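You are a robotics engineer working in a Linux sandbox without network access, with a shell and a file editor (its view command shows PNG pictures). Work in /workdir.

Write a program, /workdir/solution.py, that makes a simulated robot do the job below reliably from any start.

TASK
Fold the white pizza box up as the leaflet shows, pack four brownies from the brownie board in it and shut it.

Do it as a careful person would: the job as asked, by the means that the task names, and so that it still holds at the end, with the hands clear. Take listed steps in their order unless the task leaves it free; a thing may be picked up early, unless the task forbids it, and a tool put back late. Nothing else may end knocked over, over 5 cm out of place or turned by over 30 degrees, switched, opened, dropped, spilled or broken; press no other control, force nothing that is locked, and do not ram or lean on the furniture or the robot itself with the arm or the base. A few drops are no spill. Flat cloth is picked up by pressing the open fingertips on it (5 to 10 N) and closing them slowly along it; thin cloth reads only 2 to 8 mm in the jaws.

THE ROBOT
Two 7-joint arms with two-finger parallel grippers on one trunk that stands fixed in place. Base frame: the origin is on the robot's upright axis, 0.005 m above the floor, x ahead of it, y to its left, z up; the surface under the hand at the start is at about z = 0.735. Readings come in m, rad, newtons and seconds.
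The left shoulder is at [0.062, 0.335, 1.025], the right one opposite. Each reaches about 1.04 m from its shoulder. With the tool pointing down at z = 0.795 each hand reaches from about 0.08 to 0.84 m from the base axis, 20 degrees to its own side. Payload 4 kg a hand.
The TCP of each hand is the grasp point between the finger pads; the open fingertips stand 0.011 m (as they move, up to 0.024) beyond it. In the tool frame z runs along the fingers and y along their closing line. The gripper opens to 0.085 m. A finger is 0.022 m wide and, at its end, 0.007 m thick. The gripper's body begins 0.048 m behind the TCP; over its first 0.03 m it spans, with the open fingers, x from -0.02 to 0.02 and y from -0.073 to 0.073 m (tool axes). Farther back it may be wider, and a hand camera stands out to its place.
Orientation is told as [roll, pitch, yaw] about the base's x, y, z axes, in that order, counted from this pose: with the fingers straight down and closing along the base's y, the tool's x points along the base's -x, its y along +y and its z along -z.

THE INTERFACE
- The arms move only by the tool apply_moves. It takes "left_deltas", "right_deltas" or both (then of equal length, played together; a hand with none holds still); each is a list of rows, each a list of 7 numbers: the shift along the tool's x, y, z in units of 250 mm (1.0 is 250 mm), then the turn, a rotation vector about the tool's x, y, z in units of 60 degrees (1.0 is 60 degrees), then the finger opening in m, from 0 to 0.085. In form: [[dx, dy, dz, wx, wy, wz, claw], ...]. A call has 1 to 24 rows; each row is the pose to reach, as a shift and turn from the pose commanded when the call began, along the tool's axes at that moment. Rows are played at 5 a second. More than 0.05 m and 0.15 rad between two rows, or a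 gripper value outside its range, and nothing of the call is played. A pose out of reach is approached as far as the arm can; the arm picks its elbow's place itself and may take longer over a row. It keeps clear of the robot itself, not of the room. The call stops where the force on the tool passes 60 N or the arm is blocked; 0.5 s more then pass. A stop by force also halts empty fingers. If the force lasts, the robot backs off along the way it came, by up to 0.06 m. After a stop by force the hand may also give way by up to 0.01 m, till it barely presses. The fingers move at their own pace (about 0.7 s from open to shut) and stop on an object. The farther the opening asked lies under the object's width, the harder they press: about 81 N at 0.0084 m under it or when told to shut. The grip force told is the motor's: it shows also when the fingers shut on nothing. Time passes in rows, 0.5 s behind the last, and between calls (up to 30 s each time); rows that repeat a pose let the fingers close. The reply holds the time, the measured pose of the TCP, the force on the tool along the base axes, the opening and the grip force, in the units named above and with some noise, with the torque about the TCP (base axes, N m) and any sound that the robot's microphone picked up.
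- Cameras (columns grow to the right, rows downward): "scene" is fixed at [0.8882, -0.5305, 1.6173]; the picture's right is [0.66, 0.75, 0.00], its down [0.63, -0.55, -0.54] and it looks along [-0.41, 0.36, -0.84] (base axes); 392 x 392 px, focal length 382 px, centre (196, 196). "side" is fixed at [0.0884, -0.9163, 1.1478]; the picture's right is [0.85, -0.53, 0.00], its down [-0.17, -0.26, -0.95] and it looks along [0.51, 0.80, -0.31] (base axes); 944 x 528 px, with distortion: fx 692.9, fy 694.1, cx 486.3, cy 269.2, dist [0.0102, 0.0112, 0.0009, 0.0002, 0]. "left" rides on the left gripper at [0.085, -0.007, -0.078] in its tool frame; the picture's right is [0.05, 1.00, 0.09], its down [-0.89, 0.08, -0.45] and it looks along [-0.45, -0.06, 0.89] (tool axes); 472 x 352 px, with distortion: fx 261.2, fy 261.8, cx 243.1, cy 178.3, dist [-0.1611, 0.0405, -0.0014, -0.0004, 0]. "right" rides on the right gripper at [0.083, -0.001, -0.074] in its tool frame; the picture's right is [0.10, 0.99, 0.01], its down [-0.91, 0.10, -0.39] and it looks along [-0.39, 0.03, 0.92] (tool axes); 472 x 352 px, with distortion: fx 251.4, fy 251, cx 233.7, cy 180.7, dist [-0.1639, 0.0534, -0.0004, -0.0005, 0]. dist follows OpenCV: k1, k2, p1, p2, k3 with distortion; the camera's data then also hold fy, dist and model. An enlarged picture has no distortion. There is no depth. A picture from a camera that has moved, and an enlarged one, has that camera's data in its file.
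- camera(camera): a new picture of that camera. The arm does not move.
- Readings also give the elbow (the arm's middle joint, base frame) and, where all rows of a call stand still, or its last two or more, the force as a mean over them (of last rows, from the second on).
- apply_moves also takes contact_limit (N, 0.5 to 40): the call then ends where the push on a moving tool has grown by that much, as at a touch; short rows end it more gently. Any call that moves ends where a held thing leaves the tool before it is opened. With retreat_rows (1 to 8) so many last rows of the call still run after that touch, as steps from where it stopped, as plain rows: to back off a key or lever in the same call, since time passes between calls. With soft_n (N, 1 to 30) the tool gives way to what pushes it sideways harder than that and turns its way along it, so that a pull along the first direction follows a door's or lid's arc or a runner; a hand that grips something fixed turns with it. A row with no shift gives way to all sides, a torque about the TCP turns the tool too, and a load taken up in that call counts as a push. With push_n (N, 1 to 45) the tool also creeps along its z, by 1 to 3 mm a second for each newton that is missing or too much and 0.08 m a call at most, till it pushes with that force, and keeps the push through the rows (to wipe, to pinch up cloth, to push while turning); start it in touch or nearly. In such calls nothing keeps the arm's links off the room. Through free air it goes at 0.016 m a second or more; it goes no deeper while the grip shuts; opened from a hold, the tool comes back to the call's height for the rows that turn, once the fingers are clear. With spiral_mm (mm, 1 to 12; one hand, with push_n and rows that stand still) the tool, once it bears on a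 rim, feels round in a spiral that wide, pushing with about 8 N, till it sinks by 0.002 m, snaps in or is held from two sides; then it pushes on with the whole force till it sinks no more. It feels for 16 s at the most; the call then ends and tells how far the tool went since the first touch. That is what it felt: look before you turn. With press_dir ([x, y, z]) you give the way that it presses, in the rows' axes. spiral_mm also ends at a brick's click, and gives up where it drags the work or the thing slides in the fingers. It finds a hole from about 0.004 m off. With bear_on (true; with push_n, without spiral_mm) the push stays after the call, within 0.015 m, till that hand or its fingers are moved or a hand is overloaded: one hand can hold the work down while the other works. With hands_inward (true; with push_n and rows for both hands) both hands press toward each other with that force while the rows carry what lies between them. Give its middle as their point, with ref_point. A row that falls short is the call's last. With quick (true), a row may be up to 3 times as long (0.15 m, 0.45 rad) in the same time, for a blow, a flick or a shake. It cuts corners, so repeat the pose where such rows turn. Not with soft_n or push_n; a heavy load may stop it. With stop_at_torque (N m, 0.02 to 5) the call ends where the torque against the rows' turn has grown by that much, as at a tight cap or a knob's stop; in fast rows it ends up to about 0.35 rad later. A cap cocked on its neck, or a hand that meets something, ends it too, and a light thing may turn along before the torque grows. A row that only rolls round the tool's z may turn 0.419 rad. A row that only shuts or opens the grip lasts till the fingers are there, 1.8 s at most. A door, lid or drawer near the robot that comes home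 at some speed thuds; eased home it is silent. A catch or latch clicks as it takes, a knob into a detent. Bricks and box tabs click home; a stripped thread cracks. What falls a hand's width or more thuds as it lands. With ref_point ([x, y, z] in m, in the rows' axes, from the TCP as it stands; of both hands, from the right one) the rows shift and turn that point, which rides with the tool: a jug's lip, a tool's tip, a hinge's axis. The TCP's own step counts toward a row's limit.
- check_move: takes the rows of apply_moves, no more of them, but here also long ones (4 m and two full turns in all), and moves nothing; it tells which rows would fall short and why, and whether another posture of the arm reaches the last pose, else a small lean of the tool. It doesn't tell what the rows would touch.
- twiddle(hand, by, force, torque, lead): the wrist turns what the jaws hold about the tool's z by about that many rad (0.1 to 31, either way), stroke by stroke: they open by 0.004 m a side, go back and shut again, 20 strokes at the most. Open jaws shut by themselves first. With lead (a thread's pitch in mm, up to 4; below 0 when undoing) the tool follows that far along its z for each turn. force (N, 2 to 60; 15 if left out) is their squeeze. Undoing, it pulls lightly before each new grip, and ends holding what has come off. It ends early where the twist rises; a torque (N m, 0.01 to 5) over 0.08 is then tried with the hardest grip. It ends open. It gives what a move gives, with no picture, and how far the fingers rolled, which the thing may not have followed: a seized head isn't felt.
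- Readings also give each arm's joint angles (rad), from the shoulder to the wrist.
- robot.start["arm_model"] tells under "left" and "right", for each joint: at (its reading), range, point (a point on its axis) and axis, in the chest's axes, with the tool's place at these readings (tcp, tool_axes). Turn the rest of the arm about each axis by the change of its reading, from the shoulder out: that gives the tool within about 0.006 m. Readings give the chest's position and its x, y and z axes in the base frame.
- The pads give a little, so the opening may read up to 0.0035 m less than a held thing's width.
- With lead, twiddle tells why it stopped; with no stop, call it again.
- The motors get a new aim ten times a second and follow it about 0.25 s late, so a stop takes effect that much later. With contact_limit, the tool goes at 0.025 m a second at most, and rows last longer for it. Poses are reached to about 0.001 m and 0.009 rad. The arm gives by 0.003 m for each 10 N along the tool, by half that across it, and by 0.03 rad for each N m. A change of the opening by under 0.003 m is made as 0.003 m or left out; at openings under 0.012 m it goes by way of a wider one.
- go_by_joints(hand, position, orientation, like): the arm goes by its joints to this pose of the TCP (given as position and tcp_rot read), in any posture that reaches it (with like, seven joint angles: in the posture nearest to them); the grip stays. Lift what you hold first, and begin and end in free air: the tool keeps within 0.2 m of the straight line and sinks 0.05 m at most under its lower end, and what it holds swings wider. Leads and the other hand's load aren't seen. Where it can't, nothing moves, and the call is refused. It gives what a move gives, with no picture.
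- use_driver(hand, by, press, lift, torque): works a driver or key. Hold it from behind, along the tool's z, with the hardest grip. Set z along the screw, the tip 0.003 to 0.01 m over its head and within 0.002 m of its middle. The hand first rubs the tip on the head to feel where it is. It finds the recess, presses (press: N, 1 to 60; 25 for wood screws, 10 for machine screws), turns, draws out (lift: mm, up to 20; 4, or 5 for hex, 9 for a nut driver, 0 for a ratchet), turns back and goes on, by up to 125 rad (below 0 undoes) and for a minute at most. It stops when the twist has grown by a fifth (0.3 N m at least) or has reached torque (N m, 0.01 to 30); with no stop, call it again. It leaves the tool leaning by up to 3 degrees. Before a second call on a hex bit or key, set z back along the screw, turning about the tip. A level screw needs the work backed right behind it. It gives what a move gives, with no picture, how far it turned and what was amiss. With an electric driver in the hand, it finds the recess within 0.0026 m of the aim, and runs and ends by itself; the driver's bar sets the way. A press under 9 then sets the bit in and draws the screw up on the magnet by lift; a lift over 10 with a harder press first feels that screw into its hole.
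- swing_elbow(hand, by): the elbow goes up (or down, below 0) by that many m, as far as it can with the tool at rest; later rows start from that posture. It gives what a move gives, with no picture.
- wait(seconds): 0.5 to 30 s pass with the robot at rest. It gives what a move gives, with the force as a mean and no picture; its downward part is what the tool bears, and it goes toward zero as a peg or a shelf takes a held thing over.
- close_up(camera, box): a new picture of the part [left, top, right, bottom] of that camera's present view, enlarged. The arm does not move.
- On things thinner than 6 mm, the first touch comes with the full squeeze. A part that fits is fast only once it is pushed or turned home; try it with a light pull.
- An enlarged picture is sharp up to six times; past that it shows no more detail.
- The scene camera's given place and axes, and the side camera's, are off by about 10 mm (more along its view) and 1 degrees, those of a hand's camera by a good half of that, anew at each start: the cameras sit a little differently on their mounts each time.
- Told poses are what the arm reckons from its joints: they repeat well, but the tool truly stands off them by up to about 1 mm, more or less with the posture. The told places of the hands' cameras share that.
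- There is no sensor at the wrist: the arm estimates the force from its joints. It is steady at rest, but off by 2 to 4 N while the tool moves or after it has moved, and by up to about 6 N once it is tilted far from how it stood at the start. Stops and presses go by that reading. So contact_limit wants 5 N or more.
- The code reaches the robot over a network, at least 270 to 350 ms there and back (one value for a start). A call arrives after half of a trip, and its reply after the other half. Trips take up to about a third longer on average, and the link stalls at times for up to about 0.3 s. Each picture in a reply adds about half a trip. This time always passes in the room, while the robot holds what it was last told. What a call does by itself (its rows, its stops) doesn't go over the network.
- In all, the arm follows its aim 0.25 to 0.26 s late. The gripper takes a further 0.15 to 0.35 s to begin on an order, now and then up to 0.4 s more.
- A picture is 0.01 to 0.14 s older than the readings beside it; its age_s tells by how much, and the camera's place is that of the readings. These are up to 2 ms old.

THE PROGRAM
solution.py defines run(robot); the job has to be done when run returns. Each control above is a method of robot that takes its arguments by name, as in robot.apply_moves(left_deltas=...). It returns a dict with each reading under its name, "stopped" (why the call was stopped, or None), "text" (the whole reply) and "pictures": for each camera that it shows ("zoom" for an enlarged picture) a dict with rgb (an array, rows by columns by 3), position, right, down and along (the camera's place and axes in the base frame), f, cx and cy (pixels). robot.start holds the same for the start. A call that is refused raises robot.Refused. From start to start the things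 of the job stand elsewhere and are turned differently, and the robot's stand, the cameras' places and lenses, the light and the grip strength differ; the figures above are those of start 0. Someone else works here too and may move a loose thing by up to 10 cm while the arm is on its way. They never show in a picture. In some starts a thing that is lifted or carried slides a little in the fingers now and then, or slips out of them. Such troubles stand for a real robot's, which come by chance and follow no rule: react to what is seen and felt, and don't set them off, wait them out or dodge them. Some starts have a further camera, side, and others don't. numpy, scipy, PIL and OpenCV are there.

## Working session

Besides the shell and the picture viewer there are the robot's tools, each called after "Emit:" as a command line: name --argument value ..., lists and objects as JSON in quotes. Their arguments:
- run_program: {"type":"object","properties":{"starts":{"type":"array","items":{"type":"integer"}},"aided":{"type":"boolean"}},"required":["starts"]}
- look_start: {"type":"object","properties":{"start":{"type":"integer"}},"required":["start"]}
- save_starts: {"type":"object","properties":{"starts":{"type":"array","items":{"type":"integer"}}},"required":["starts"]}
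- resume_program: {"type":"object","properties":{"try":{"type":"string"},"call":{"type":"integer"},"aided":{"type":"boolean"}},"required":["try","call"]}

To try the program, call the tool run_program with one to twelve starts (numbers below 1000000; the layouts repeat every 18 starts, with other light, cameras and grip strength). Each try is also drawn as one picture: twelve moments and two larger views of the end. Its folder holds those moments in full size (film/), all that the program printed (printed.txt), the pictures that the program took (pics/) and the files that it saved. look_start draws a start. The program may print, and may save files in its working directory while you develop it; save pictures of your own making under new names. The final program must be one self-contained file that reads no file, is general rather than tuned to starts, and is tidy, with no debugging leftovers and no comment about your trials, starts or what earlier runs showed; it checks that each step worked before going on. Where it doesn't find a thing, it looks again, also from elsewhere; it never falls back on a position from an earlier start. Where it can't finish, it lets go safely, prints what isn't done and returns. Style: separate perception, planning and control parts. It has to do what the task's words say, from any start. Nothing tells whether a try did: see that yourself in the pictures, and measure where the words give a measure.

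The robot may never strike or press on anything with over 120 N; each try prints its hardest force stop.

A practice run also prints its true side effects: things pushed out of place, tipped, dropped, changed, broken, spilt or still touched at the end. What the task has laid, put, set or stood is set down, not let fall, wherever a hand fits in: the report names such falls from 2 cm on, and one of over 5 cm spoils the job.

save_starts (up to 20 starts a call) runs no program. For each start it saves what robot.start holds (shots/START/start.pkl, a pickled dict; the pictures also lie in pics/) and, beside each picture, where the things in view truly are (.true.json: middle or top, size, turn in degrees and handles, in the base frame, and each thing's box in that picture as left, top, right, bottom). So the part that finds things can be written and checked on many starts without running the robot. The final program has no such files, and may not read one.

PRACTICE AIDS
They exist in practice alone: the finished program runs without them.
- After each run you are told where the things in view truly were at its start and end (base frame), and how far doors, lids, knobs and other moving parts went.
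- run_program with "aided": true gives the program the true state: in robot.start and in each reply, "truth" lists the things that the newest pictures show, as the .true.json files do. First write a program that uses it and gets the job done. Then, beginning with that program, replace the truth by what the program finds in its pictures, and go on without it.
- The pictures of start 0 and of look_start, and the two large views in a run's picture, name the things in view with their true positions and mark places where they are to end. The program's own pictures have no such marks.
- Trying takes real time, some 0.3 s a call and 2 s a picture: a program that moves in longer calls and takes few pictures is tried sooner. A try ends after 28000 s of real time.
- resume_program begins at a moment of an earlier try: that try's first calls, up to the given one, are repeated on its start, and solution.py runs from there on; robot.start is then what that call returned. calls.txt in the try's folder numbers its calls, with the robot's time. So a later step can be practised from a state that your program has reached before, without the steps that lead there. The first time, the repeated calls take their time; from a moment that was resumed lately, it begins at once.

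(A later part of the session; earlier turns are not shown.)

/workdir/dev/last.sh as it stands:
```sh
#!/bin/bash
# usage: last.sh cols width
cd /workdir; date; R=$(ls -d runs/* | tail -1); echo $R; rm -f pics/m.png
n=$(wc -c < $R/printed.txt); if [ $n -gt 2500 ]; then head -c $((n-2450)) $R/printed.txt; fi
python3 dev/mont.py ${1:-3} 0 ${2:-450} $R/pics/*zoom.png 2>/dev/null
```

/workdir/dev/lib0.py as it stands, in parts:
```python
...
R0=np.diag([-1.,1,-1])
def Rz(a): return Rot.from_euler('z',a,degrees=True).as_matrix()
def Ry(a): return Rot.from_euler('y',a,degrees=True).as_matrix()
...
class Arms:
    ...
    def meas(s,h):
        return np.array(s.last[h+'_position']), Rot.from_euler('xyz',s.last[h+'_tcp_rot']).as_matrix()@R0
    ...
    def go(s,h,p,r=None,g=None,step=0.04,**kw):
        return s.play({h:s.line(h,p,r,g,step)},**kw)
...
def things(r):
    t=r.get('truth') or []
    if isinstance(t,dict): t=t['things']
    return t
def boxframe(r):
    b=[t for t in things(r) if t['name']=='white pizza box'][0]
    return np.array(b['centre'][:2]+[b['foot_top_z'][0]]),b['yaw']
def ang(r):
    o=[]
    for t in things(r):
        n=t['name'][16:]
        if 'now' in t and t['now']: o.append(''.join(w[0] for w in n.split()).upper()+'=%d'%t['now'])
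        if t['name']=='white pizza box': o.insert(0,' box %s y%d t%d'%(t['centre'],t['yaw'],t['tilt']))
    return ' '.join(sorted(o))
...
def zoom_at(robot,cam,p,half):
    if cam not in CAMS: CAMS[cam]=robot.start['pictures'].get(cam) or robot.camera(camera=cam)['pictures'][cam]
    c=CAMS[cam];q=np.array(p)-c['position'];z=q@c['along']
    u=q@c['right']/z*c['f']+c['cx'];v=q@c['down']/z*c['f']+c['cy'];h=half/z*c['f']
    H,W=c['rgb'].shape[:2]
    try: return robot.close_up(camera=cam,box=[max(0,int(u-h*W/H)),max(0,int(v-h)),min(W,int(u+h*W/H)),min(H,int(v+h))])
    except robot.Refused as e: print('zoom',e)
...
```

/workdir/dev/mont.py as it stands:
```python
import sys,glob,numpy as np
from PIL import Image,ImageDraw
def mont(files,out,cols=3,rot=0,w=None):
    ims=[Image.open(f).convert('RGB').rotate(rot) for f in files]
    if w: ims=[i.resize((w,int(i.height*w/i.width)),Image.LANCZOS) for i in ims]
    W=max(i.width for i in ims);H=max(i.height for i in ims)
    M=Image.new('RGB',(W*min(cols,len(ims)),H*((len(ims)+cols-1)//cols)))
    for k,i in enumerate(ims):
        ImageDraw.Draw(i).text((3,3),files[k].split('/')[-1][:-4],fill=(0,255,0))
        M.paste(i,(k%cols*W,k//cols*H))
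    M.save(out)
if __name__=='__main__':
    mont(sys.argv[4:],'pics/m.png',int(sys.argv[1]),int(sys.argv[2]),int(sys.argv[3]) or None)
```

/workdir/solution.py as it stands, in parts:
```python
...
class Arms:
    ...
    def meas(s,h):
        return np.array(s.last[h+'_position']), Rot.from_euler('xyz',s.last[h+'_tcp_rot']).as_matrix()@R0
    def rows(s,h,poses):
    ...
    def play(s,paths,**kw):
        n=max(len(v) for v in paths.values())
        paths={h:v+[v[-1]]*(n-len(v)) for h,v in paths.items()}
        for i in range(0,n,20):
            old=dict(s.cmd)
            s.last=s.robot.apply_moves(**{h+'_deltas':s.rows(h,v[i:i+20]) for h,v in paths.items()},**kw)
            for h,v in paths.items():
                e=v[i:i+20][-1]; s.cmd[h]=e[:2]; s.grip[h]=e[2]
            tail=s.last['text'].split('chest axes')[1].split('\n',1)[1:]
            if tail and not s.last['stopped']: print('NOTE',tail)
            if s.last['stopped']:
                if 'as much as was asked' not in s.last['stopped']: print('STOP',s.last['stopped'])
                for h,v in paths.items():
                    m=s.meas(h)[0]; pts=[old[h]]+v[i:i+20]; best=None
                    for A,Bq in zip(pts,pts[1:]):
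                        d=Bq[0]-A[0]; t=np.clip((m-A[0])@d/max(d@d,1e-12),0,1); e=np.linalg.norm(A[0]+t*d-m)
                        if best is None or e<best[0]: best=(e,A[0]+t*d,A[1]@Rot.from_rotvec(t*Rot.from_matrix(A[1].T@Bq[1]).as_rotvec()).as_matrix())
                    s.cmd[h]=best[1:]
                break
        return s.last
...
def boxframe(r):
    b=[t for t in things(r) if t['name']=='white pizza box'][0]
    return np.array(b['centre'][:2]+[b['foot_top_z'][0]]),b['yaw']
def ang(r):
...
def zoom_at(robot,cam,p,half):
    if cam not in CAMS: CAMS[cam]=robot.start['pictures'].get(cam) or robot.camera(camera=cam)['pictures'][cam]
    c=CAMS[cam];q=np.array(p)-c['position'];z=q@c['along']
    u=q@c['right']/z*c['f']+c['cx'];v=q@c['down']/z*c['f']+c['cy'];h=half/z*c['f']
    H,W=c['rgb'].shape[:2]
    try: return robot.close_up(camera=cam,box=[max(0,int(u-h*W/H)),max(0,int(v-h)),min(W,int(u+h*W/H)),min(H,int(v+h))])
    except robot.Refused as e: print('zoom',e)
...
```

Emit:
resume_program --try "004_start2" --call 4 --aided true

```text
start 2: the program ran to its end; ended at 29 s after 17 calls; force stops 0; side effects: treat box is still touched; picture: runs/008_start2/film.png
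truly, at the start (base frame, m): white pizza box middle [0.477, 0.198, 0.736], turned -92.0 degrees; brownie middle [0.445, -0.04, 0.761], turned -142.0 degrees; white pizza box inside top [0.479, 0.198, 0.737], turned -92.0 degrees; brownie middle [0.418, -0.147, 0.761], turned 60.0 degrees; brownie middle [0.503, -0.207, 0.761], turned -26.0 degrees; brownie middle [0.539, -0.077, 0.761], turned -102.0 degrees; brownie board middle [0.472, -0.126, 0.741], turned 67.0 degrees; white pizza box back wall middle [0.575, 0.194, 0.736], turned to -0.0 degrees (shut 90.0, open 0.0); white pizza box right side middle [0.473, 0.09, 0.736], turned to 0.0 degrees (shut 90.0, open 0.0); white pizza box right back ear middle [0.57, 0.086, 0.736], turned to 0.0 degrees (shut 90.0, open 0.0); box leaflet middle [0.759, -0.16, 0.867], turned -87.0 degrees; white pizza box front wall middle [0.379, 0.202, 0.736], turned to -0.0 degrees (shut 90.0, open 0.0); white pizza box left side middle [0.481, 0.306, 0.736], turned to 0.0 degrees (shut 90.0, open 0.0); white pizza box left back ear middle [0.579, 0.302, 0.736], turned to 0.0 degrees (shut 90.0, open 0.0); white pizza box lid middle [0.668, 0.191, 0.736], turned to 0.0 degrees (shut 90.0, open 0.0); white pizza box right front ear middle [0.372, 0.094, 0.736], turned to -0.0 degrees (shut 90.0, open 0.0)
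truly, at the end (base frame, m): white pizza box middle [0.478, 0.199, 0.736], turned -92.0 degrees; brownie middle [0.445, -0.04, 0.761], turned -142.0 degrees; white pizza box inside top [0.48, 0.199, 0.737], turned -92.0 degrees; brownie middle [0.418, -0.147, 0.761], turned 60.0 degrees; brownie middle [0.503, -0.207, 0.761], turned -26.0 degrees; brownie middle [0.539, -0.077, 0.761], turned -102.0 degrees; white pizza box left side middle [0.482, 0.308, 0.736], turned to 0.1 degrees (shut 90.0, open 0.0); white pizza box right side middle [0.474, 0.091, 0.736], turned to 0.0 degrees (shut 90.0, open 0.0); white pizza box left back ear middle [0.58, 0.304, 0.736], turned to 0.0 degrees (shut 90.0, open 0.0); white pizza box left front ear middle [0.382, 0.311, 0.736], turned to 0.0 degrees (shut 90.0, open 0.0); white pizza box front wall middle [0.38, 0.203, 0.736], turned to 0.0 degrees (shut 90.0, open 0.0); white pizza box back wall middle [0.576, 0.196, 0.736], turned to 0.0 degrees (shut 90.0, open 0.0); white pizza box right back ear middle [0.572, 0.088, 0.736], turned to 0.0 degrees (shut 90.0, open 0.0); white pizza box right front ear middle [0.374, 0.095, 0.736], turned to 0.0 degrees (shut 90.0, open 0.0); white pizza box wall top middle [0.355, 0.204, 0.736], turned to -0.0 degrees (shut 90.0, open 0.0); white pizza box inner wall middle [0.331, 0.205, 0.736], turned to -0.0 degrees (shut 90.0, open 0.0)
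truly, parts that move: white pizza box back wall turns from 90 (shut) to 0 (open) degrees: -0 at the start, -0 to -0 on the way, 0 at the end; white pizza box right side turns from 90 (shut) to 0 (open) degrees: 0 at the start, 0 to 0 on the way, 0 at the end; white pizza box right back ear turns from 90 (shut) to 0 (open) degrees: 0 at the start, 0 to 0 on the way, 0 at the end; white pizza box front wall turns from 90 (shut) to 0 (open) degrees: -0 at the start, -0 to -0 on the way, 0 at the end; white pizza box left side turns from 90 (shut) to 0 (open) degrees: 0 at the start, 0 to 13.5 on the way, 0.1 at the end; white pizza box left back ear turns from 90 (shut) to 0 (open) degrees: 0 at the start, 0 to 0 on the way, 0 at the end; white pizza box lid turns from 90 (shut) to 0 (open) degrees: 0 at the start, 0 to 0 on the way, 0 at the end; white pizza box right front ear turns from 90 (shut) to 0 (open) degrees: -0 at the start, -0 to -0 on the way, 0 at the end
A touch [-139.8   -0.5   -0. ] [0.0, -0.002, 1.536] F [-1.   1.3  2.6]  box [0.478, 0.199, 0.736] y-92 t0
x [-129.7    0.4    0. ] [-0.002, -0.014, 1.543] F [-12.4   2.4   3.5]  box [0.478, 0.199, 0.736] y-92 t0
a8 [-129.2    0.4    5.8] [-0.002, -0.017, 1.542] F [-13.3   3.1  -1.4]  box [0.478, 0.199, 0.736] y-92 t0 LS=7
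a12 [-128.7    0.8    7.5] [-0.002, -0.017, 1.544] F [-12.8   3.3  -1.4]  box [0.478, 0.199, 0.736] y-92 t0 LS=10
a14 [-128.4    0.7    9.5] [-0.002, -0.017, 1.544] F [-12.7   2.6  -1.7]  box [0.478, 0.199, 0.736] y-92 t0 LS=12
a16 [-128.3    0.7   10. ] [-0.002, -0.017, 1.544] F [-12.2   2.6  -2. ]  box [0.478, 0.199, 0.736] y-92 t0 LS=13
a18 [-119.4    0.4   12.7] [-0.002, -0.003, 1.536] F [1.2 0.1 0. ]  box [0.478, 0.199, 0.736] y-92 t0 LS=0
a20 [-119.    -0.3   13.2] [-0.002, -0.002, 1.536] F [ 0.1  0.5 -0.5]  box [0.478, 0.199, 0.736] y-92 t0 LS=0
```

```bash
/workdir/dev/last.sh 3 450
```

```text
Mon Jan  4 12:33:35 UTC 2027
runs/008_start2
```

View /workdir/pics/m.png

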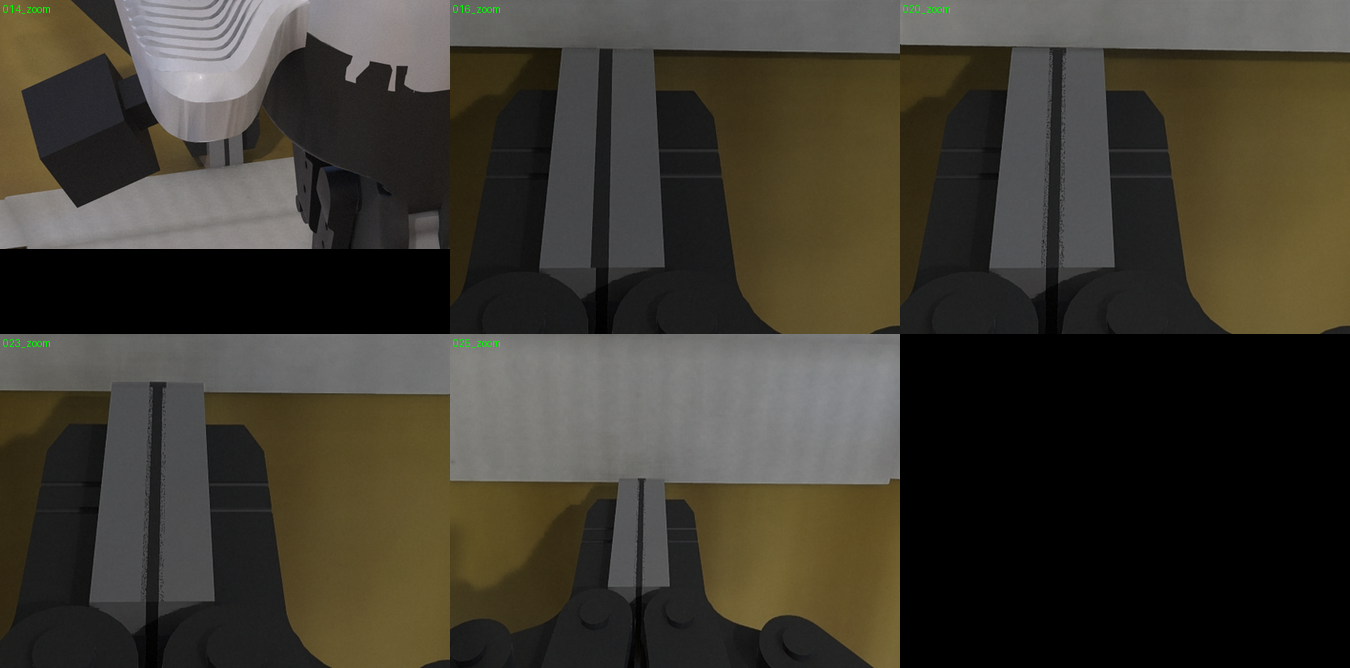

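```bash
cd /workdir; sed -i "s/if 'now' in t and t\['now'\]: o/if 'now' in t and abs(t['now'])>=1: o/" dev/lib0.py; cat dev/lib0.py > solution.py; cat >> solution.py <<'E'
def run(robot):
    a=Arms(robot)
    o,yaw=boxframe(robot.start); B=Rz(yaw)
    P=lambda x,y,z:o+B@np.array([x,y,z])/1000
    def st(tag,h='left'):
        l=a.last
        print(tag,np.round(B.T@(l[h+'_position']+a.meas(h)[1]@tip-o)*1000,1),'F',np.round(B.T@l[h+'_ft_force'],1),l[h+'_width'],ang(l))
    for name,RL,g,tip in (('B',B@Ry(-6)@Rz(90)@R0,0.06,np.array([0,.03,.0193])),):
        T=lambda x,y,z:P(x,y,z)-RL@tip
        a.go('left',T(-140,0,70),RL,g)
        a.go('left',T(-140,0,10))
        a.go('left',T(-140,0,-10),contact_limit=6);st(name+' touch')
        z=(a.meas('left')[0][2]-T(0,0,0)[2])*1000
        a.go('left',T(-120,0,z-0.3));st('x')
        for t in (8,14,20,26,32,40,50,60):
            RL=B@Ry(-6)@Rz(90)@R0
            a.go('left',T(-86.5-33.5*np.cos(np.radians(t+3)),0,z+35.5*np.sin(np.radians(t+3))),RL,step=0.004);st('a%d'%t)
            if t in(32,): zoom_at(robot,'scene',P(-130,0,20),0.06)
        a.go('left',T(-150,0,z+30));st('off')
        if 'LS' not in ang(a.last): return
        a.last=robot.wait(seconds=3);st('wait')
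        zoom_at(robot,'scene',P(-100,0,20),0.1)
        a.go('left',T(-150,0,z+60))
        RL,g,tip=B@Rz(90)@R0,0.0,np.array([0,-.007,.0243])
        a.go('left',T(-150,0,60),RL,g)
        a.go('left',T(-140,0,10))
        for t in (75,90,105,120,135):
            a.go('left',T(-135,0,15))
            a.go('left',T(-86.5-1.5/np.sin(np.radians(t))-23.5/np.tan(np.radians(t))*(1 if t>90 else 1.8),0,25),step=0.008);st('a%d'%t)
            a.go('left',T(-135,0,20));st('off')
        a.last=robot.wait(seconds=15);st('wait')
        zoom_at(robot,'scene',P(-100,0,20),0.1)
E
```

```text
(no output)
```

Emit:
resume_program --try "007_start2" --call 5 --aided true

```text
start 2: the program ran to its end; ended at 77 s after 37 calls; force stops 0; side effects: treat box is still touched; picture: runs/009_start2/film.png
truly, at the start (base frame, m): white pizza box middle [0.477, 0.198, 0.736], turned -92.0 degrees; brownie middle [0.445, -0.04, 0.761], turned -142.0 degrees; white pizza box inside top [0.479, 0.198, 0.737], turned -92.0 degrees; brownie middle [0.418, -0.147, 0.761], turned 60.0 degrees; brownie middle [0.503, -0.207, 0.761], turned -26.0 degrees; brownie middle [0.539, -0.077, 0.761], turned -102.0 degrees; brownie board middle [0.472, -0.126, 0.741], turned 67.0 degrees; white pizza box back wall middle [0.575, 0.194, 0.736], turned to -0.0 degrees (shut 90.0, open 0.0); white pizza box right side middle [0.473, 0.09, 0.736], turned to 0.0 degrees (shut 90.0, open 0.0); white pizza box right back ear middle [0.57, 0.086, 0.736], turned to 0.0 degrees (shut 90.0, open 0.0); box leaflet middle [0.759, -0.16, 0.867], turned -87.0 degrees; white pizza box front wall middle [0.379, 0.202, 0.736], turned to -0.0 degrees (shut 90.0, open 0.0); white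 pizza box left side middle [0.481, 0.306, 0.736], turned to 0.0 degrees (shut 90.0, open 0.0); white pizza box left back ear middle [0.579, 0.302, 0.736], turned to 0.0 degrees (shut 90.0, open 0.0); white pizza box lid middle [0.668, 0.191, 0.736], turned to 0.0 degrees (shut 90.0, open 0.0); white pizza box right front ear middle [0.372, 0.094, 0.736], turned to -0.0 degrees (shut 90.0, open 0.0)
truly, at the end (base frame, m): white pizza box middle [0.48, 0.201, 0.736], turned -92.0 degrees; brownie middle [0.445, -0.04, 0.761], turned -142.0 degrees; white pizza box inside top [0.481, 0.201, 0.737], turned -92.0 degrees; brownie middle [0.418, -0.147, 0.761], turned 60.0 degrees; brownie middle [0.503, -0.207, 0.761], turned -26.0 degrees; brownie middle [0.539, -0.077, 0.761], turned -102.0 degrees; white pizza box left side middle [0.482, 0.296, 0.756], turned to 66.9 degrees (shut 90.0, open 0.0); white pizza box right side middle [0.476, 0.093, 0.736], turned to 0.0 degrees (shut 90.0, open 0.0); white pizza box front wall middle [0.381, 0.205, 0.736], turned to 0.0 degrees (shut 90.0, open 0.0); white pizza box back wall middle [0.578, 0.198, 0.736], turned to 0.0 degrees (shut 90.0, open 0.0); white pizza box left back ear middle [0.58, 0.293, 0.756], turned to 0.0 degrees (shut 90.0, open 0.0); white pizza box left front ear middle [0.382, 0.299, 0.756], turned to 0.0 degrees (shut 90.0, open 0.0); white pizza box right back ear middle [0.574, 0.091, 0.736], turned to 0.0 degrees (shut 90.0, open 0.0); white pizza box right front ear middle [0.376, 0.097, 0.736], turned to 0.0 degrees (shut 90.0, open 0.0); white pizza box wall top middle [0.356, 0.205, 0.736], turned to -0.0 degrees (shut 90.0, open 0.0); white pizza box inner wall middle [0.332, 0.206,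 0.736], turned to -0.0 degrees (shut 90.0, open 0.0)
truly, parts that move: white pizza box back wall turns from 90 (shut) to 0 (open) degrees: -0 at the start, -0 to -0 on the way, 0 at the end; white pizza box right side turns from 90 (shut) to 0 (open) degrees: 0 at the start, 0 to 0 on the way, 0 at the end; white pizza box right back ear turns from 90 (shut) to 0 (open) degrees: 0 at the start, 0 to 0 on the way, 0 at the end; white pizza box front wall turns from 90 (shut) to 0 (open) degrees: -0 at the start, -0 to -0 on the way, 0 at the end; white pizza box left side turns from 90 (shut) to 0 (open) degrees: 0 at the start, 0 to 131.8 on the way, 66.9 at the end; white pizza box left back ear turns from 90 (shut) to 0 (open) degrees: 0 at the start, 0 to 0 on the way, 0 at the end; white pizza box lid turns from 90 (shut) to 0 (open) degrees: 0 at the start, 0 to 0 on the way, 0 at the end; white pizza box right front ear turns from 90 (shut) to 0 (open) degrees: -0 at the start, -0 to -0 on the way, 0 at the end
B touch [-141.1    0.5    0.5] F [-2.1  1.6  1.6] 0.0604  box [0.478, 0.199, 0.736] y-92 t0
x [-128.5    1.4    0.2] F [-12.4   2.7   1.3] 0.0612  box [0.478, 0.199, 0.736] y-92 t0
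a8 [-127.6    1.4    6.6] F [-12.7   3.2  -0.7] 0.0612  box [0.478, 0.199, 0.736] y-92 t0 LS=8
a14 [-127.2    1.3   10. ] F [-12.7   3.7  -2.2] 0.0612  box [0.478, 0.199, 0.736] y-92 t0 LS=13
a20 [-125.9    1.2   14.2] F [-12.1   3.4  -0.2] 0.0612  box [0.478, 0.199, 0.736] y-92 t0 LS=19
a26 [-124.4    1.4   17.8] F [-12.9   2.1   0.7] 0.0612  box [0.478, 0.199, 0.736] y-92 t0 LS=24
a32 [-122.2    1.3   21.6] F [-11.9   0.5   2.3] 0.0612  box [0.478, 0.199, 0.736] y-92 t0 LS=29
a40 [-119.4    1.3   25.6] F [-11.6   1.    4.4] 0.0612  box [0.478, 0.199, 0.736] y-92 t0 LS=36
a50 [-114.6    1.3   31.1] F [-9.8  0.3  5.8] 0.0612  box [0.478, 0.199, 0.736] y-92 t0 LS=46
a60 [-109.8    1.3   35.1] F [-12.    0.1   7.7] 0.0612  box [0.478, 0.199, 0.736] y-92 t0 LS=54
off [-150.4    0.5   30.1] F [0.2 2.1 0.7] 0.0604  box [0.478, 0.199, 0.736] y-92 t0 LS=24
wait [-150.4    0.4   30. ] F [-0.1  2.   0.5] 0.0604  box [0.478, 0.2, 0.736] y-92 t0 LS=24
a75 [-112.9    0.7   30.9] F [-19.6  -2.   14.6] 0.0  box [0.478, 0.2, 0.736] y-92 t0 LS=49
off [-135.3    0.7   19.4] F [-1.1  0.8  1. ] 0.0  box [0.479, 0.2, 0.736] y-92 t0 LS=24
a90 [-96.5   1.4  37.5] F [-14.7  -8.3  28.4] 0.0  box [0.479, 0.2, 0.736] y-92 t0 LS=75
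off [-134.8    1.4   19.6] F [-1.2  0.5  2.9] 0.0  box [0.479, 0.2, 0.736] y-92 t0 LS=31
a105 [-86.    0.5  23.7] F [-6.  -0.7 -0.8] 0.0  box [0.479, 0.2, 0.736] y-92 t0 LS=105
off [-135.7    1.2   19.3] F [ 0.9  1.5 -0.6] 0.0  box [0.479, 0.2, 0.736] y-92 t0 LS=52
a120 [-77.9  -0.   24.7] F [-5.4  0.6  0.8] 0.0  box [0.479, 0.201, 0.736] y-92 t0 LS=117
off [-135.5    0.6   19.3] F [-1.   1.5  1.1] 0.0  box [0.479, 0.201, 0.736] y-92 t0 LS=58
a135 [-67.7   0.8  24.8] F [-5.2  0.9  0.6] 0.0  box [0.479, 0.201, 0.736] y-92 t0 LS=131
off [-134.8    0.7   19.1] F [-1.1  1.5 -0.6] 0.0  box [0.479, 0.201, 0.736] y-92 t0 LS=67
wait [-135.4    1.    19.5] F [-1.4  2.  -0.3] 0.0  box [0.479, 0.201, 0.736] y-92 t0 LS=66
```

```bash
/workdir/dev/last.sh 3 450
```

```text
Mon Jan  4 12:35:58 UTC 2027
runs/009_start2
```

View /workdir/pics/m.png

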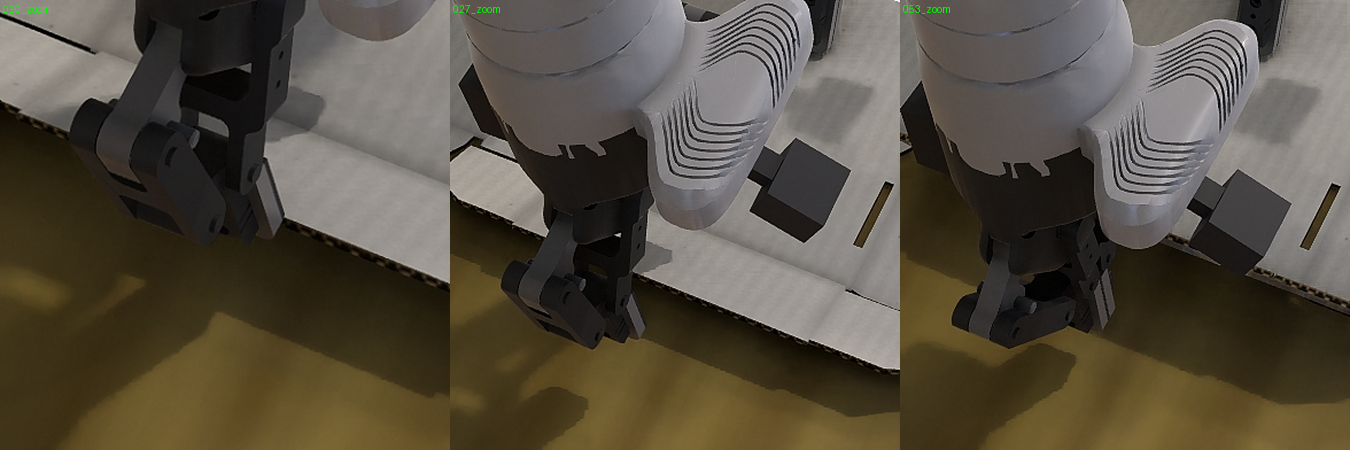

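```bash
cd /workdir; tail -4 runs/009*/calls.txt; cat dev/lib0.py > solution.py; cat >> solution.py <<'E'
def run(robot):
    a=Arms(robot)
    o,yaw=boxframe(robot.start); B=Rz(yaw); o[2]=0.734
    P=lambda x,y,z:o+B@np.array([x,y,z])/1000
    def st(tag,h='left'):
        l=a.last
        print(tag,np.round(B.T@(l[h+'_position']+a.meas(h)[1]@tip-o)*1000,1),'F',np.round(B.T@l[h+'_ft_force'],1),ang(l))
    RL,g,tip=B@Rz(90)@R0,0.0,np.array([0,-.007,.0243])
    T=lambda x,y,z:P(x,y,z)-RL@tip
    a.go('left',T(-68,0,25),step=0.012);st('in')
    a.last=robot.wait(seconds=15);st('hold')
    a.go('left',T(-115,0,20));st('off')
    for i in range(3):
        a.go('left',T(-68,0,25),step=0.012);st('in')
        a.go('left',T(-115,0,20));st('off')
    for x,z in((-60,18),(-57,11),(-56,7),(-56,4),(-56,0)):
        a.go('left',T(-68,0,25),step=0.012)
        a.go('left',T(x,0,z),step=0.006);st('in')
        a.go('left',T(-75,0,28));
        a.go('left',T(-115,0,20));st('off')
    a.last=robot.wait(seconds=10);st('wait')
    zoom_at(robot,'scene',P(-100,0,20),0.15)
E
```

```text
39 59.4 s apply_moves
40 60.7 s apply_moves
41 76.5 s wait
42 76.8 s close_up
```

Emit:
resume_program --try "009_start2" --call 40 --aided true

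```text
start 2: the program ran to its end; ended at 129 s after 32 calls; force stops 0; side effects: treat box is still touched; picture: runs/010_start2/film.png
truly, at the start (base frame, m): white pizza box middle [0.477, 0.198, 0.736], turned -92.0 degrees; brownie middle [0.445, -0.04, 0.761], turned -142.0 degrees; white pizza box inside top [0.479, 0.198, 0.737], turned -92.0 degrees; brownie middle [0.418, -0.147, 0.761], turned 60.0 degrees; brownie middle [0.503, -0.207, 0.761], turned -26.0 degrees; brownie middle [0.539, -0.077, 0.761], turned -102.0 degrees; brownie board middle [0.472, -0.126, 0.741], turned 67.0 degrees; white pizza box back wall middle [0.575, 0.194, 0.736], turned to -0.0 degrees (shut 90.0, open 0.0); white pizza box right side middle [0.473, 0.09, 0.736], turned to 0.0 degrees (shut 90.0, open 0.0); white pizza box right back ear middle [0.57, 0.086, 0.736], turned to 0.0 degrees (shut 90.0, open 0.0); box leaflet middle [0.759, -0.16, 0.867], turned -87.0 degrees; white pizza box front wall middle [0.379, 0.202, 0.736], turned to -0.0 degrees (shut 90.0, open 0.0); white pizza box left side middle [0.481, 0.306, 0.736], turned to 0.0 degrees (shut 90.0, open 0.0); white pizza box left back ear middle [0.579, 0.302, 0.736], turned to 0.0 degrees (shut 90.0, open 0.0); white pizza box lid middle [0.668, 0.191, 0.736], turned to 0.0 degrees (shut 90.0, open 0.0); white pizza box right front ear middle [0.372, 0.094, 0.736], turned to -0.0 degrees (shut 90.0, open 0.0)
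truly, at the end (base frame, m): white pizza box middle [0.48, 0.202, 0.736], turned -92.0 degrees; brownie middle [0.445, -0.04, 0.761], turned -142.0 degrees; white pizza box inside top [0.482, 0.202, 0.737], turned -92.0 degrees; brownie middle [0.418, -0.147, 0.761], turned 60.0 degrees; brownie middle [0.503, -0.207, 0.761], turned -26.0 degrees; brownie middle [0.539, -0.077, 0.761], turned -102.0 degrees; white pizza box left side middle [0.483, 0.29, 0.758], turned to 87.4 degrees (shut 90.0, open 0.0); white pizza box right side middle [0.477, 0.094, 0.736], turned to 0.0 degrees (shut 90.0, open 0.0); white pizza box left back ear middle [0.577, 0.301, 0.757], turned to -34.0 degrees (shut 90.0, open 0.0); white pizza box left front ear middle [0.388, 0.308, 0.757], turned to -34.0 degrees (shut 90.0, open 0.0); white pizza box front wall middle [0.382, 0.205, 0.736], turned to 0.0 degrees (shut 90.0, open 0.0); white pizza box back wall middle [0.579, 0.199, 0.736], turned to 0.0 degrees (shut 90.0, open 0.0); white pizza box right back ear middle [0.575, 0.092, 0.736], turned to 0.0 degrees (shut 90.0, open 0.0); white pizza box right front ear middle [0.377, 0.097, 0.736], turned to -0.0 degrees (shut 90.0, open 0.0); white pizza box wall top middle [0.357, 0.206, 0.736], turned to -0.0 degrees (shut 90.0, open 0.0); white pizza box inner wall middle [0.333, 0.206, 0.736], turned to -0.0 degrees (shut 90.0, open 0.0)
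truly, parts that move: white pizza box back wall turns from 90 (shut) to 0 (open) degrees: -0 at the start, -0 to -0 on the way, 0 at the end; white pizza box right side turns from 90 (shut) to 0 (open) degrees: 0 at the start, 0 to 0 on the way, 0 at the end; white pizza box right back ear turns from 90 (shut) to 0 (open) degrees: 0 at the start, 0 to 0 on the way, 0 at the end; white pizza box front wall turns from 90 (shut) to 0 (open) degrees: -0 at the start, -0 to -0 on the way, 0 at the end; white pizza box left side turns from 90 (shut) to 0 (open) degrees: 0 at the start, 0 to 153.4 on the way, 87.4 at the end; white pizza box left back ear turns from 90 (shut) to 0 (open) degrees: 0 at the start, -49.4 to 0 on the way, -34 at the end; white pizza box lid turns from 90 (shut) to 0 (open) degrees: 0 at the start, 0 to 0 on the way, 0 at the end; white pizza box right front ear turns from 90 (shut) to 0 (open) degrees: -0 at the start, -0 to -0 on the way, -0 at the end
in [-70.2   0.5  25.2] F [-4.7  0.3  0. ]  box [0.479, 0.201, 0.736] y-92 t0 LS=125
hold [-69.8   0.8  25.3] F [-4.3  1.3 -0.4]  box [0.48, 0.201, 0.736] y-92 t0 LS=126
off [-115.3    0.6   19.8] F [-1.1  1.1  1.2]  box [0.48, 0.201, 0.736] y-92 t0 LS=72
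in [-70.1   0.7  25.3] F [-2.9  0.7  0.9]  box [0.48, 0.201, 0.736] y-92 t0 LS=126
off [-114.9   -0.1   20.1] F [-0.8  1.2  0.2]  box [0.48, 0.201, 0.736] y-92 t0 LS=73
in [-70.1   0.1  25.6] F [-3.4  0.1  0.8]  box [0.48, 0.201, 0.736] y-92 t0 LS=126
off [-115.9    0.6   20.2] F [-1.6  1.   2. ]  box [0.48, 0.201, 0.736] y-92 t0 LS=73
in [-69.7   0.4  25.4] F [-5.3  1.5  1.4]  box [0.48, 0.201, 0.736] y-92 t0 LS=126
off [-115.3    0.1   20.1] F [-1.6  1.2 -0.3]  box [0.48, 0.201, 0.736] y-92 t0 LS=73
in [-64.7   0.3  20.9] F [-9.4 -0.2  8.1]  box [0.48, 0.201, 0.736] y-92 t0 LBE=-4 LFE=-4 LS=137
off [-115.3   -0.4   19.7] F [-1.   1.3  2.5]  box [0.48, 0.201, 0.736] y-92 t0 LS=76
in [-61.9   0.2  18.9] F [-9.6 -3.4 19.4]  box [0.48, 0.202, 0.736] y-92 t0 LBE=-15 LFE=-15 LS=143
off [-115.7    0.3   20. ] F [-1.3  0.3  0.7]  box [0.48, 0.202, 0.736] y-92 t0 LBE=-6 LFE=-6 LS=79
in [-61.    0.5  17. ] F [-10.1  -2.9  20.9]  box [0.48, 0.202, 0.736] y-92 t0 LBE=-25 LFE=-25 LS=146
off [-115.6    0.    19.7] F [0.2 0.3 0.7]  box [0.48, 0.202, 0.736] y-92 t0 LBE=-11 LFE=-11 LS=82
in [-60.2   1.   15.6] F [-6.5 -5.2 24.5]  box [0.48, 0.202, 0.736] y-92 t0 LBE=-33 LFE=-33 LS=148
off [-116.     0.4   20.2] F [-1.7  0.5  0.2]  box [0.48, 0.202, 0.736] y-92 t0 LBE=-20 LFE=-20 LS=84
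in [-60.7   0.5  13.4] F [-7.8 -4.3 28.2]  box [0.48, 0.202, 0.736] y-92 t0 LBE=-49 LFE=-49 LS=153
off [-115.2    0.9   20.1] F [-2.2 -1.   1.1]  box [0.48, 0.202, 0.736] y-92 t0 LBE=-34 LFE=-34 LS=87
wait [-114.8    1.    20.2] F [-2.  -1.   1.1]  box [0.48, 0.202, 0.736] y-92 t0 LBE=-34 LFE=-34 LS=87
```

```bash
/workdir/dev/last.sh 3 450
```

```text
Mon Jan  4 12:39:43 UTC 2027
runs/010_start2
```

```bash
cd /workdir; cat dev/lib0.py > solution.py; cat >> solution.py <<'E'
def run(robot):
    a=Arms(robot)
    o,yaw=boxframe(robot.start); B=Rz(yaw); o[2]=0.734
    P=lambda x,y,z:o+B@np.array([x,y,z])/1000
    def st(tag,h='left'):
        l=a.last
        print(tag,np.round(B.T@l[h+'_ft_force'],1),[t['now'] for t in things(l) if 'left side' in t['name']])
    RL,g,tip=B@Rz(90)@R0,0.0,np.array([0,-.007,.0243])
    T=lambda x,y,z:P(x,y,z)-RL@tip
    for w in (3,6,12,24,30,30):
        a.go('left',T(-66,0,25),step=0.025);st('in')
        a.last=robot.wait(seconds=w);st('hold%d'%w)
        a.go('left',T(-115,0,20));st('off')
    a.last=robot.wait(seconds=20);st('wait')
E
```

```text
(no output)
```

Emit:
resume_program --try "009_start2" --call 40 --aided true

```text
start 2: the program ran to its end; ended at 207 s after 19 calls; force stops 0; side effects: treat box is still touched; picture: runs/011_start2/film.png
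truly, at the start (base frame, m): white pizza box middle [0.477, 0.198, 0.736], turned -92.0 degrees; brownie middle [0.445, -0.04, 0.761], turned -142.0 degrees; white pizza box inside top [0.479, 0.198, 0.737], turned -92.0 degrees; brownie middle [0.418, -0.147, 0.761], turned 60.0 degrees; brownie middle [0.503, -0.207, 0.761], turned -26.0 degrees; brownie middle [0.539, -0.077, 0.761], turned -102.0 degrees; brownie board middle [0.472, -0.126, 0.741], turned 67.0 degrees; white pizza box back wall middle [0.575, 0.194, 0.736], turned to -0.0 degrees (shut 90.0, open 0.0); white pizza box right side middle [0.473, 0.09, 0.736], turned to 0.0 degrees (shut 90.0, open 0.0); white pizza box right back ear middle [0.57, 0.086, 0.736], turned to 0.0 degrees (shut 90.0, open 0.0); box leaflet middle [0.759, -0.16, 0.867], turned -87.0 degrees; white pizza box front wall middle [0.379, 0.202, 0.736], turned to -0.0 degrees (shut 90.0, open 0.0); white pizza box left side middle [0.481, 0.306, 0.736], turned to 0.0 degrees (shut 90.0, open 0.0); white pizza box left back ear middle [0.579, 0.302, 0.736], turned to 0.0 degrees (shut 90.0, open 0.0); white pizza box lid middle [0.668, 0.191, 0.736], turned to 0.0 degrees (shut 90.0, open 0.0); white pizza box right front ear middle [0.372, 0.094, 0.736], turned to -0.0 degrees (shut 90.0, open 0.0)
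truly, at the end (base frame, m): white pizza box middle [0.481, 0.203, 0.736], turned -92.0 degrees; brownie middle [0.445, -0.04, 0.761], turned -142.0 degrees; white pizza box inside top [0.483, 0.203, 0.737], turned -92.0 degrees; brownie middle [0.418, -0.147, 0.761], turned 60.0 degrees; brownie middle [0.503, -0.207, 0.761], turned -26.0 degrees; brownie middle [0.539, -0.077, 0.761], turned -102.0 degrees; white pizza box left side middle [0.484, 0.294, 0.757], turned to 76.6 degrees (shut 90.0, open 0.0); white pizza box right side middle [0.478, 0.094, 0.736], turned to 0.0 degrees (shut 90.0, open 0.0); white pizza box left back ear middle [0.581, 0.291, 0.757], turned to 0.0 degrees (shut 90.0, open 0.0); white pizza box left front ear middle [0.383, 0.297, 0.757], turned to 0.0 degrees (shut 90.0, open 0.0); white pizza box front wall middle [0.383, 0.205, 0.736], turned to 0.0 degrees (shut 90.0, open 0.0); white pizza box back wall middle [0.579, 0.2, 0.736], turned to 0.0 degrees (shut 90.0, open 0.0); white pizza box right back ear middle [0.576, 0.092, 0.736], turned to 0.0 degrees (shut 90.0, open 0.0); white pizza box right front ear middle [0.378, 0.097, 0.736], turned to -0.0 degrees (shut 90.0, open 0.0); white pizza box wall top middle [0.358, 0.206, 0.736], turned to -0.0 degrees (shut 90.0, open 0.0); white pizza box inner wall middle [0.334, 0.206, 0.736], turned to -0.0 degrees (shut 90.0, open 0.0)
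truly, parts that move: white pizza box back wall turns from 90 (shut) to 0 (open) degrees: -0 at the start, -0 to -0 on the way, 0 at the end; white pizza box right side turns from 90 (shut) to 0 (open) degrees: 0 at the start, 0 to 0 on the way, 0 at the end; white pizza box right back ear turns from 90 (shut) to 0 (open) degrees: 0 at the start, 0 to 0 on the way, 0 at the end; white pizza box front wall turns from 90 (shut) to 0 (open) degrees: -0 at the start, -0 to -0 on the way, 0 at the end; white pizza box left side turns from 90 (shut) to 0 (open) degrees: 0 at the start, 0 to 130.1 on the way, 76.6 at the end; white pizza box left back ear turns from 90 (shut) to 0 (open) degrees: 0 at the start, 0 to 0 on the way, 0 at the end; white pizza box lid turns from 90 (shut) to 0 (open) degrees: 0 at the start, 0 to 0 on the way, 0 at the end; white pizza box right front ear turns from 90 (shut) to 0 (open) degrees: -0 at the start, -0 to -0 on the way, -0 at the end
in [-3.6  0.9  1.6] [128.5]
hold3 [-4.   0.8  1.5] [128.8]
off [-0.   0.8  0.5] [73.7]
in [-2.7  0.6  1.2] [128.4]
hold6 [-2.9  0.8  1. ] [129.4]
off [-1.1  2.2 -0.7] [75.8]
in [-4.8  0.2  1.8] [128.6]
hold12 [-5.2  0.4  2.1] [129.2]
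off [-2.7  0.9  0.2] [75.9]
in [-5.2  0.3  2.5] [129.4]
hold24 [-5.4  1.   2.2] [129.9]
off [-0.5  0.3  1.8] [76.5]
in [-4.8 -0.2  0. ] [129.4]
hold30 [-4.6  0.5  0.2] [130.1]
off [-2.2  2.  -0.3] [76.8]
in [-3.4  1.7  0.7] [129.5]
hold30 [-3.   2.   0.7] [129.6]
off [-0.9 -0.   0.5] [76.8]
wait [-1.   0.5  0. ] [76.6]
```

```bash
cd /workdir; cat > dev/lib1.py <<'E'
import numpy as np, pickle, json
from scipy.spatial.transform import Rotation as Rot
np.set_printoptions(suppress=True,precision=3,linewidth=200)
R0=np.diag([-1.,1,-1]); HANDS=('left','right')
def Rz(a): return Rot.from_euler('z',a,degrees=True).as_matrix()
def Ry(a): return Rot.from_euler('y',a,degrees=True).as_matrix()
def Rx(a): return Rot.from_euler('x',a,degrees=True).as_matrix()
cosd=lambda a:np.cos(np.radians(a)); sind=lambda a:np.sin(np.radians(a))
def tipz(w): return np.sqrt(57.15**2-(w/2-4.9)**2)-32.5
class Arms:
    """mm everywhere; pose=(p,R,g)"""
    def __init__(s,robot):
        s.robot=robot; s.last=robot.start
        s.cmd={h:s.meas(h) for h in HANDS}
    def meas(s,h):
        return np.array(s.last[h+'_position'])*1000, Rot.from_euler('xyz',s.last[h+'_tcp_rot']).as_matrix()@R0, float(np.clip(s.last[h+'_width']*1000,0,85))
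    def force(s,h): return np.array(s.last[h+'_ft_force'])
    def rows(s,h,poses):
        p0,r0,_=s.cmd[h]
        return [list(r0.T@(p-p0)/250)+list(Rot.from_matrix(r0.T@r).as_rotvec()/np.radians(60))+[float(g)/1000] for p,r,g in poses]
    def dense(s,h,way,step,turn=0.14):
        out=[];p0,r0,g0=s.cmd[h]
        for p,r,g in way:
            w=Rot.from_matrix(r0.T@r).as_rotvec()
            n=max(1,int(np.ceil(max(np.linalg.norm(p-p0)/step,np.linalg.norm(w)/turn))))
            out+=[(p0+(p-p0)*i/n,r0@Rot.from_rotvec(w*i/n).as_matrix(),g) for i in range(1,n+1)]
            p0,r0=p,r
        return out
    def go(s,step=40,opts={},**ways):
        paths={h:s.dense(h,w if isinstance(w,list) else [w],step) for h,w in ways.items()}
        n=max(len(v) for v in paths.values())
        paths={h:v+[v[-1]]*(n-len(v)) for h,v in paths.items()}
        for i in range(0,n,22):
            s.last=s.robot.apply_moves(**{h+'_deltas':s.rows(h,v[i:i+22]) for h,v in paths.items()},**opts)
            for h,v in paths.items(): s.cmd[h]=v[i:i+22][-1]
            tail=s.last['text'].split('chest axes')[1].split('\n',1)[1:]
            extra=[(k,v) for k,v in s.last.items() if 'sound' in k or 'heard' in k]
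            if tail or extra: print('NOTE',s.last['time'],tail,extra)
            if s.last['stopped']:
                for h in paths: s.cmd[h]=s.meas(h)[:2]+(s.cmd[h][2],)
                break
        return s.last
    def joints(s,h,pose,like):
        s.last=s.robot.go_by_joints(hand=h,position=list(pose[0]/1000),orientation=list(Rot.from_matrix(pose[1]@R0).as_euler('xyz')),like=like)
        s.cmd[h]=pose[:2]+(s.cmd[h][2],)
    def wait(s,t): s.last=s.robot.wait(seconds=t)
class Frame:
    def __init__(s,o,yaw): s.o=np.array(o,float); s.yaw=yaw; s.R=Rz(yaw)
    def P(s,x,y,z): return s.o+s.R@[x,y,z]
    def inv(s,p): return s.R.T@(p-s.o)
    def sub(s,x,y,yaw): return Frame(s.P(x,y,0),s.yaw+yaw)
    def pose(s,x,y,z,cam,g=0,lean=0,to=0,pad=None):
        """fingertips at xyz; cam: heading of camera side; lean toward heading `to`; pad: heading of the finger whose pad edge is meant"""
        R=s.R@Rz(to)@Ry(lean)@Rz(cam-to+180)@R0
        off=np.array([0,0,tipz(g)])
        if pad is not None: off[1]=np.sign(R[:,1]@(s.R@[cosd(pad),sind(pad),0]))*g/2
        return s.P(x,y,z)-R@off,R,g
def things(r):
    t=r.get('truth') or []
    return t['things'] if isinstance(t,dict) else t
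def boxframe(r,z=None):
    b=[t for t in things(r) if t['name']=='white pizza box'][0]
    return Frame(np.array(b['centre'][:2]+[b['foot_top_z'][0] if z is None else z/1000])*1000,b['yaw'])
def ang(r):
    o=[]
    for t in things(r):
        n=t['name'][16:]
        if 'now' in t and abs(t['now'])>=1: o.append(''.join(w[0] for w in n.split()).upper()+'=%d'%t['now'])
        if t['name']=='white pizza box': o.insert(0,' box %d %d y%d t%d'%(t['centre'][0]*1000,t['centre'][1]*1000,t['yaw'],t['tilt']))
    return ' '.join(sorted(o))
CAMS={}
def zoom_at(robot,cam,p,half):
    if cam not in CAMS: CAMS[cam]=robot.start['pictures'].get(cam) or robot.camera(camera=cam)['pictures'][cam]
    c=CAMS[cam];q=np.array(p)/1000-c['position'];z=q@c['along']
    u=q@c['right']/z*c['f']+c['cx'];v=q@c['down']/z*c['f']+c['cy'];h=half/1000/z*c['f']
    H,W=c['rgb'].shape[:2]
    try: return robot.close_up(camera=cam,box=[max(0,int(u-h*W/H)),max(0,int(v-h)),min(W,int(u+h*W/H)),min(H,int(v+h))])
    except robot.Refused as e: print('zoom',e)
def st(a,F,tag,h):
    p,R,g=a.meas(h)
    print(tag,'t%d'%a.last['time'],h[0],np.round(F.inv(p+R[:,2]*tipz(g)),1),'g%.1f'%g,'F',np.round(F.R.T@a.force(h)),ang(a.last))
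SG={'left':-1,'right':1}; OTHER={'left':'right','right':'left'}
def hold(a,B,h,x,y,cam,lean,to,force=25):
    po=lambda z,d=(0,0):B.pose(x+d[0],y+d[1],z+11*sind(lean),cam,0,lean,to)
    a.go(**{h:[po(80),po(12)]}); f0=a.force(h)
    a.go(5,**{h:po(3-force/2.2)}); st(a,B,'hold',h)
    f=B.R.T@(a.force(h)-f0)
    a.go(5,**{h:po(3-force/2.2-(force-f[2])/2.5,f[:2]/2)}); st(a,B,'hold',h)
def lift(a,F,h,L,cam,top=55,bite=9):
    """F: flap frame, x outward"""
    po=lambda u,z:F.pose(u,0,z+0.7,cam,60,6,0,0)
    a.go(**{h:[po(L+8,70),po(L+8,8)]})
    a.go(5,**{h:[po(L+8,-.5),po(L-bite,-.5),po(L-bite,-.5)]}); st(a,F,'bite',h)
    a.go(6,**{h:[po((L-bite)*cosd(t),(L-bite+2)*sind(t)) for t in np.linspace(6,top,9)]}); st(a,F,'lifted',h)
    a.go(12,**{h:[po(L+6,(L-bite)*sind(top)*.8),po(L+6,3)]}); st(a,F,'rest',h)
def sweep(a,F,h,L,cam,angle,hold):
    po=lambda u,z:F.pose(u,0,z+0.7,cam,60,6,0,0)
    r=.7*L
    way=[po(L,2),po(.75*L,.41*L),po(.5*L,.58*L)]+[po(r*cosd(t)+1.5*sind(t),1.5+r*sind(t)-1.5*cosd(t)) for t in np.linspace(90,angle,5)]
    a.go(9,**{h:way}); a.wait(hold); st(a,F,'swept',h)
    a.go(15,**{h:way[-2:2:-1]+[po(.5*L,r+5),po(.5*L,80)]}); st(a,F,'set',h)
E
cat dev/lib1.py > solution.py; cat >> solution.py <<'E'
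def run(robot):
    a=Arms(robot); B=boxframe(robot.start); G=Frame([440,190,B.o[2]],-90)
    a.joints('left',G.pose(-150,0,200,90,85),[0,.5,0,1.6,0,1,0])
    a.joints('right',G.pose(400,0,200,90,85),[0,.5,0,1.6,0,1,0])
    print(a.last['left_joint angles'],a.last['right_joint angles'])
    a.go(left=[B.pose(0,60,60,180,70),B.pose(0,60,12,180,70)])
    a.go(5,left=B.pose(0,60,0,180,70));st(a,B,'press','left')
    a.go(12,left=G.pose(0,60,0,180,70));st(a,G,'drag','left')
    a.go(left=G.pose(0,60,100,180,70))
    B=boxframe(a.last)
    for h in HANDS:
        o=OTHER[h];s=SG[h];out=90-90*s
        a.go(**{h:B.pose(s*130,0,100,90,60),o:B.pose(-s*60,0,100,out,0,25,out+180)})
        hold(a,B,o,-s*35,0,out,25,out+180)
        F=B.sub(s*86.5,0,out)
        lift(a,F,h,43.5,90-out)
        sweep(a,F,h,43.5,90-out,136,7)
        print(a.last['left_joint angles'],a.last['right_joint angles'])
        zoom_at(robot,'scene',B.P(0,0,50),170)
        a.go(**{o:B.pose(-s*35,0,100,out,0,25,out+180),h:B.pose(s*130,0,100,90,60)})
        B=boxframe(a.last)
E
```

```text
(no output)
```

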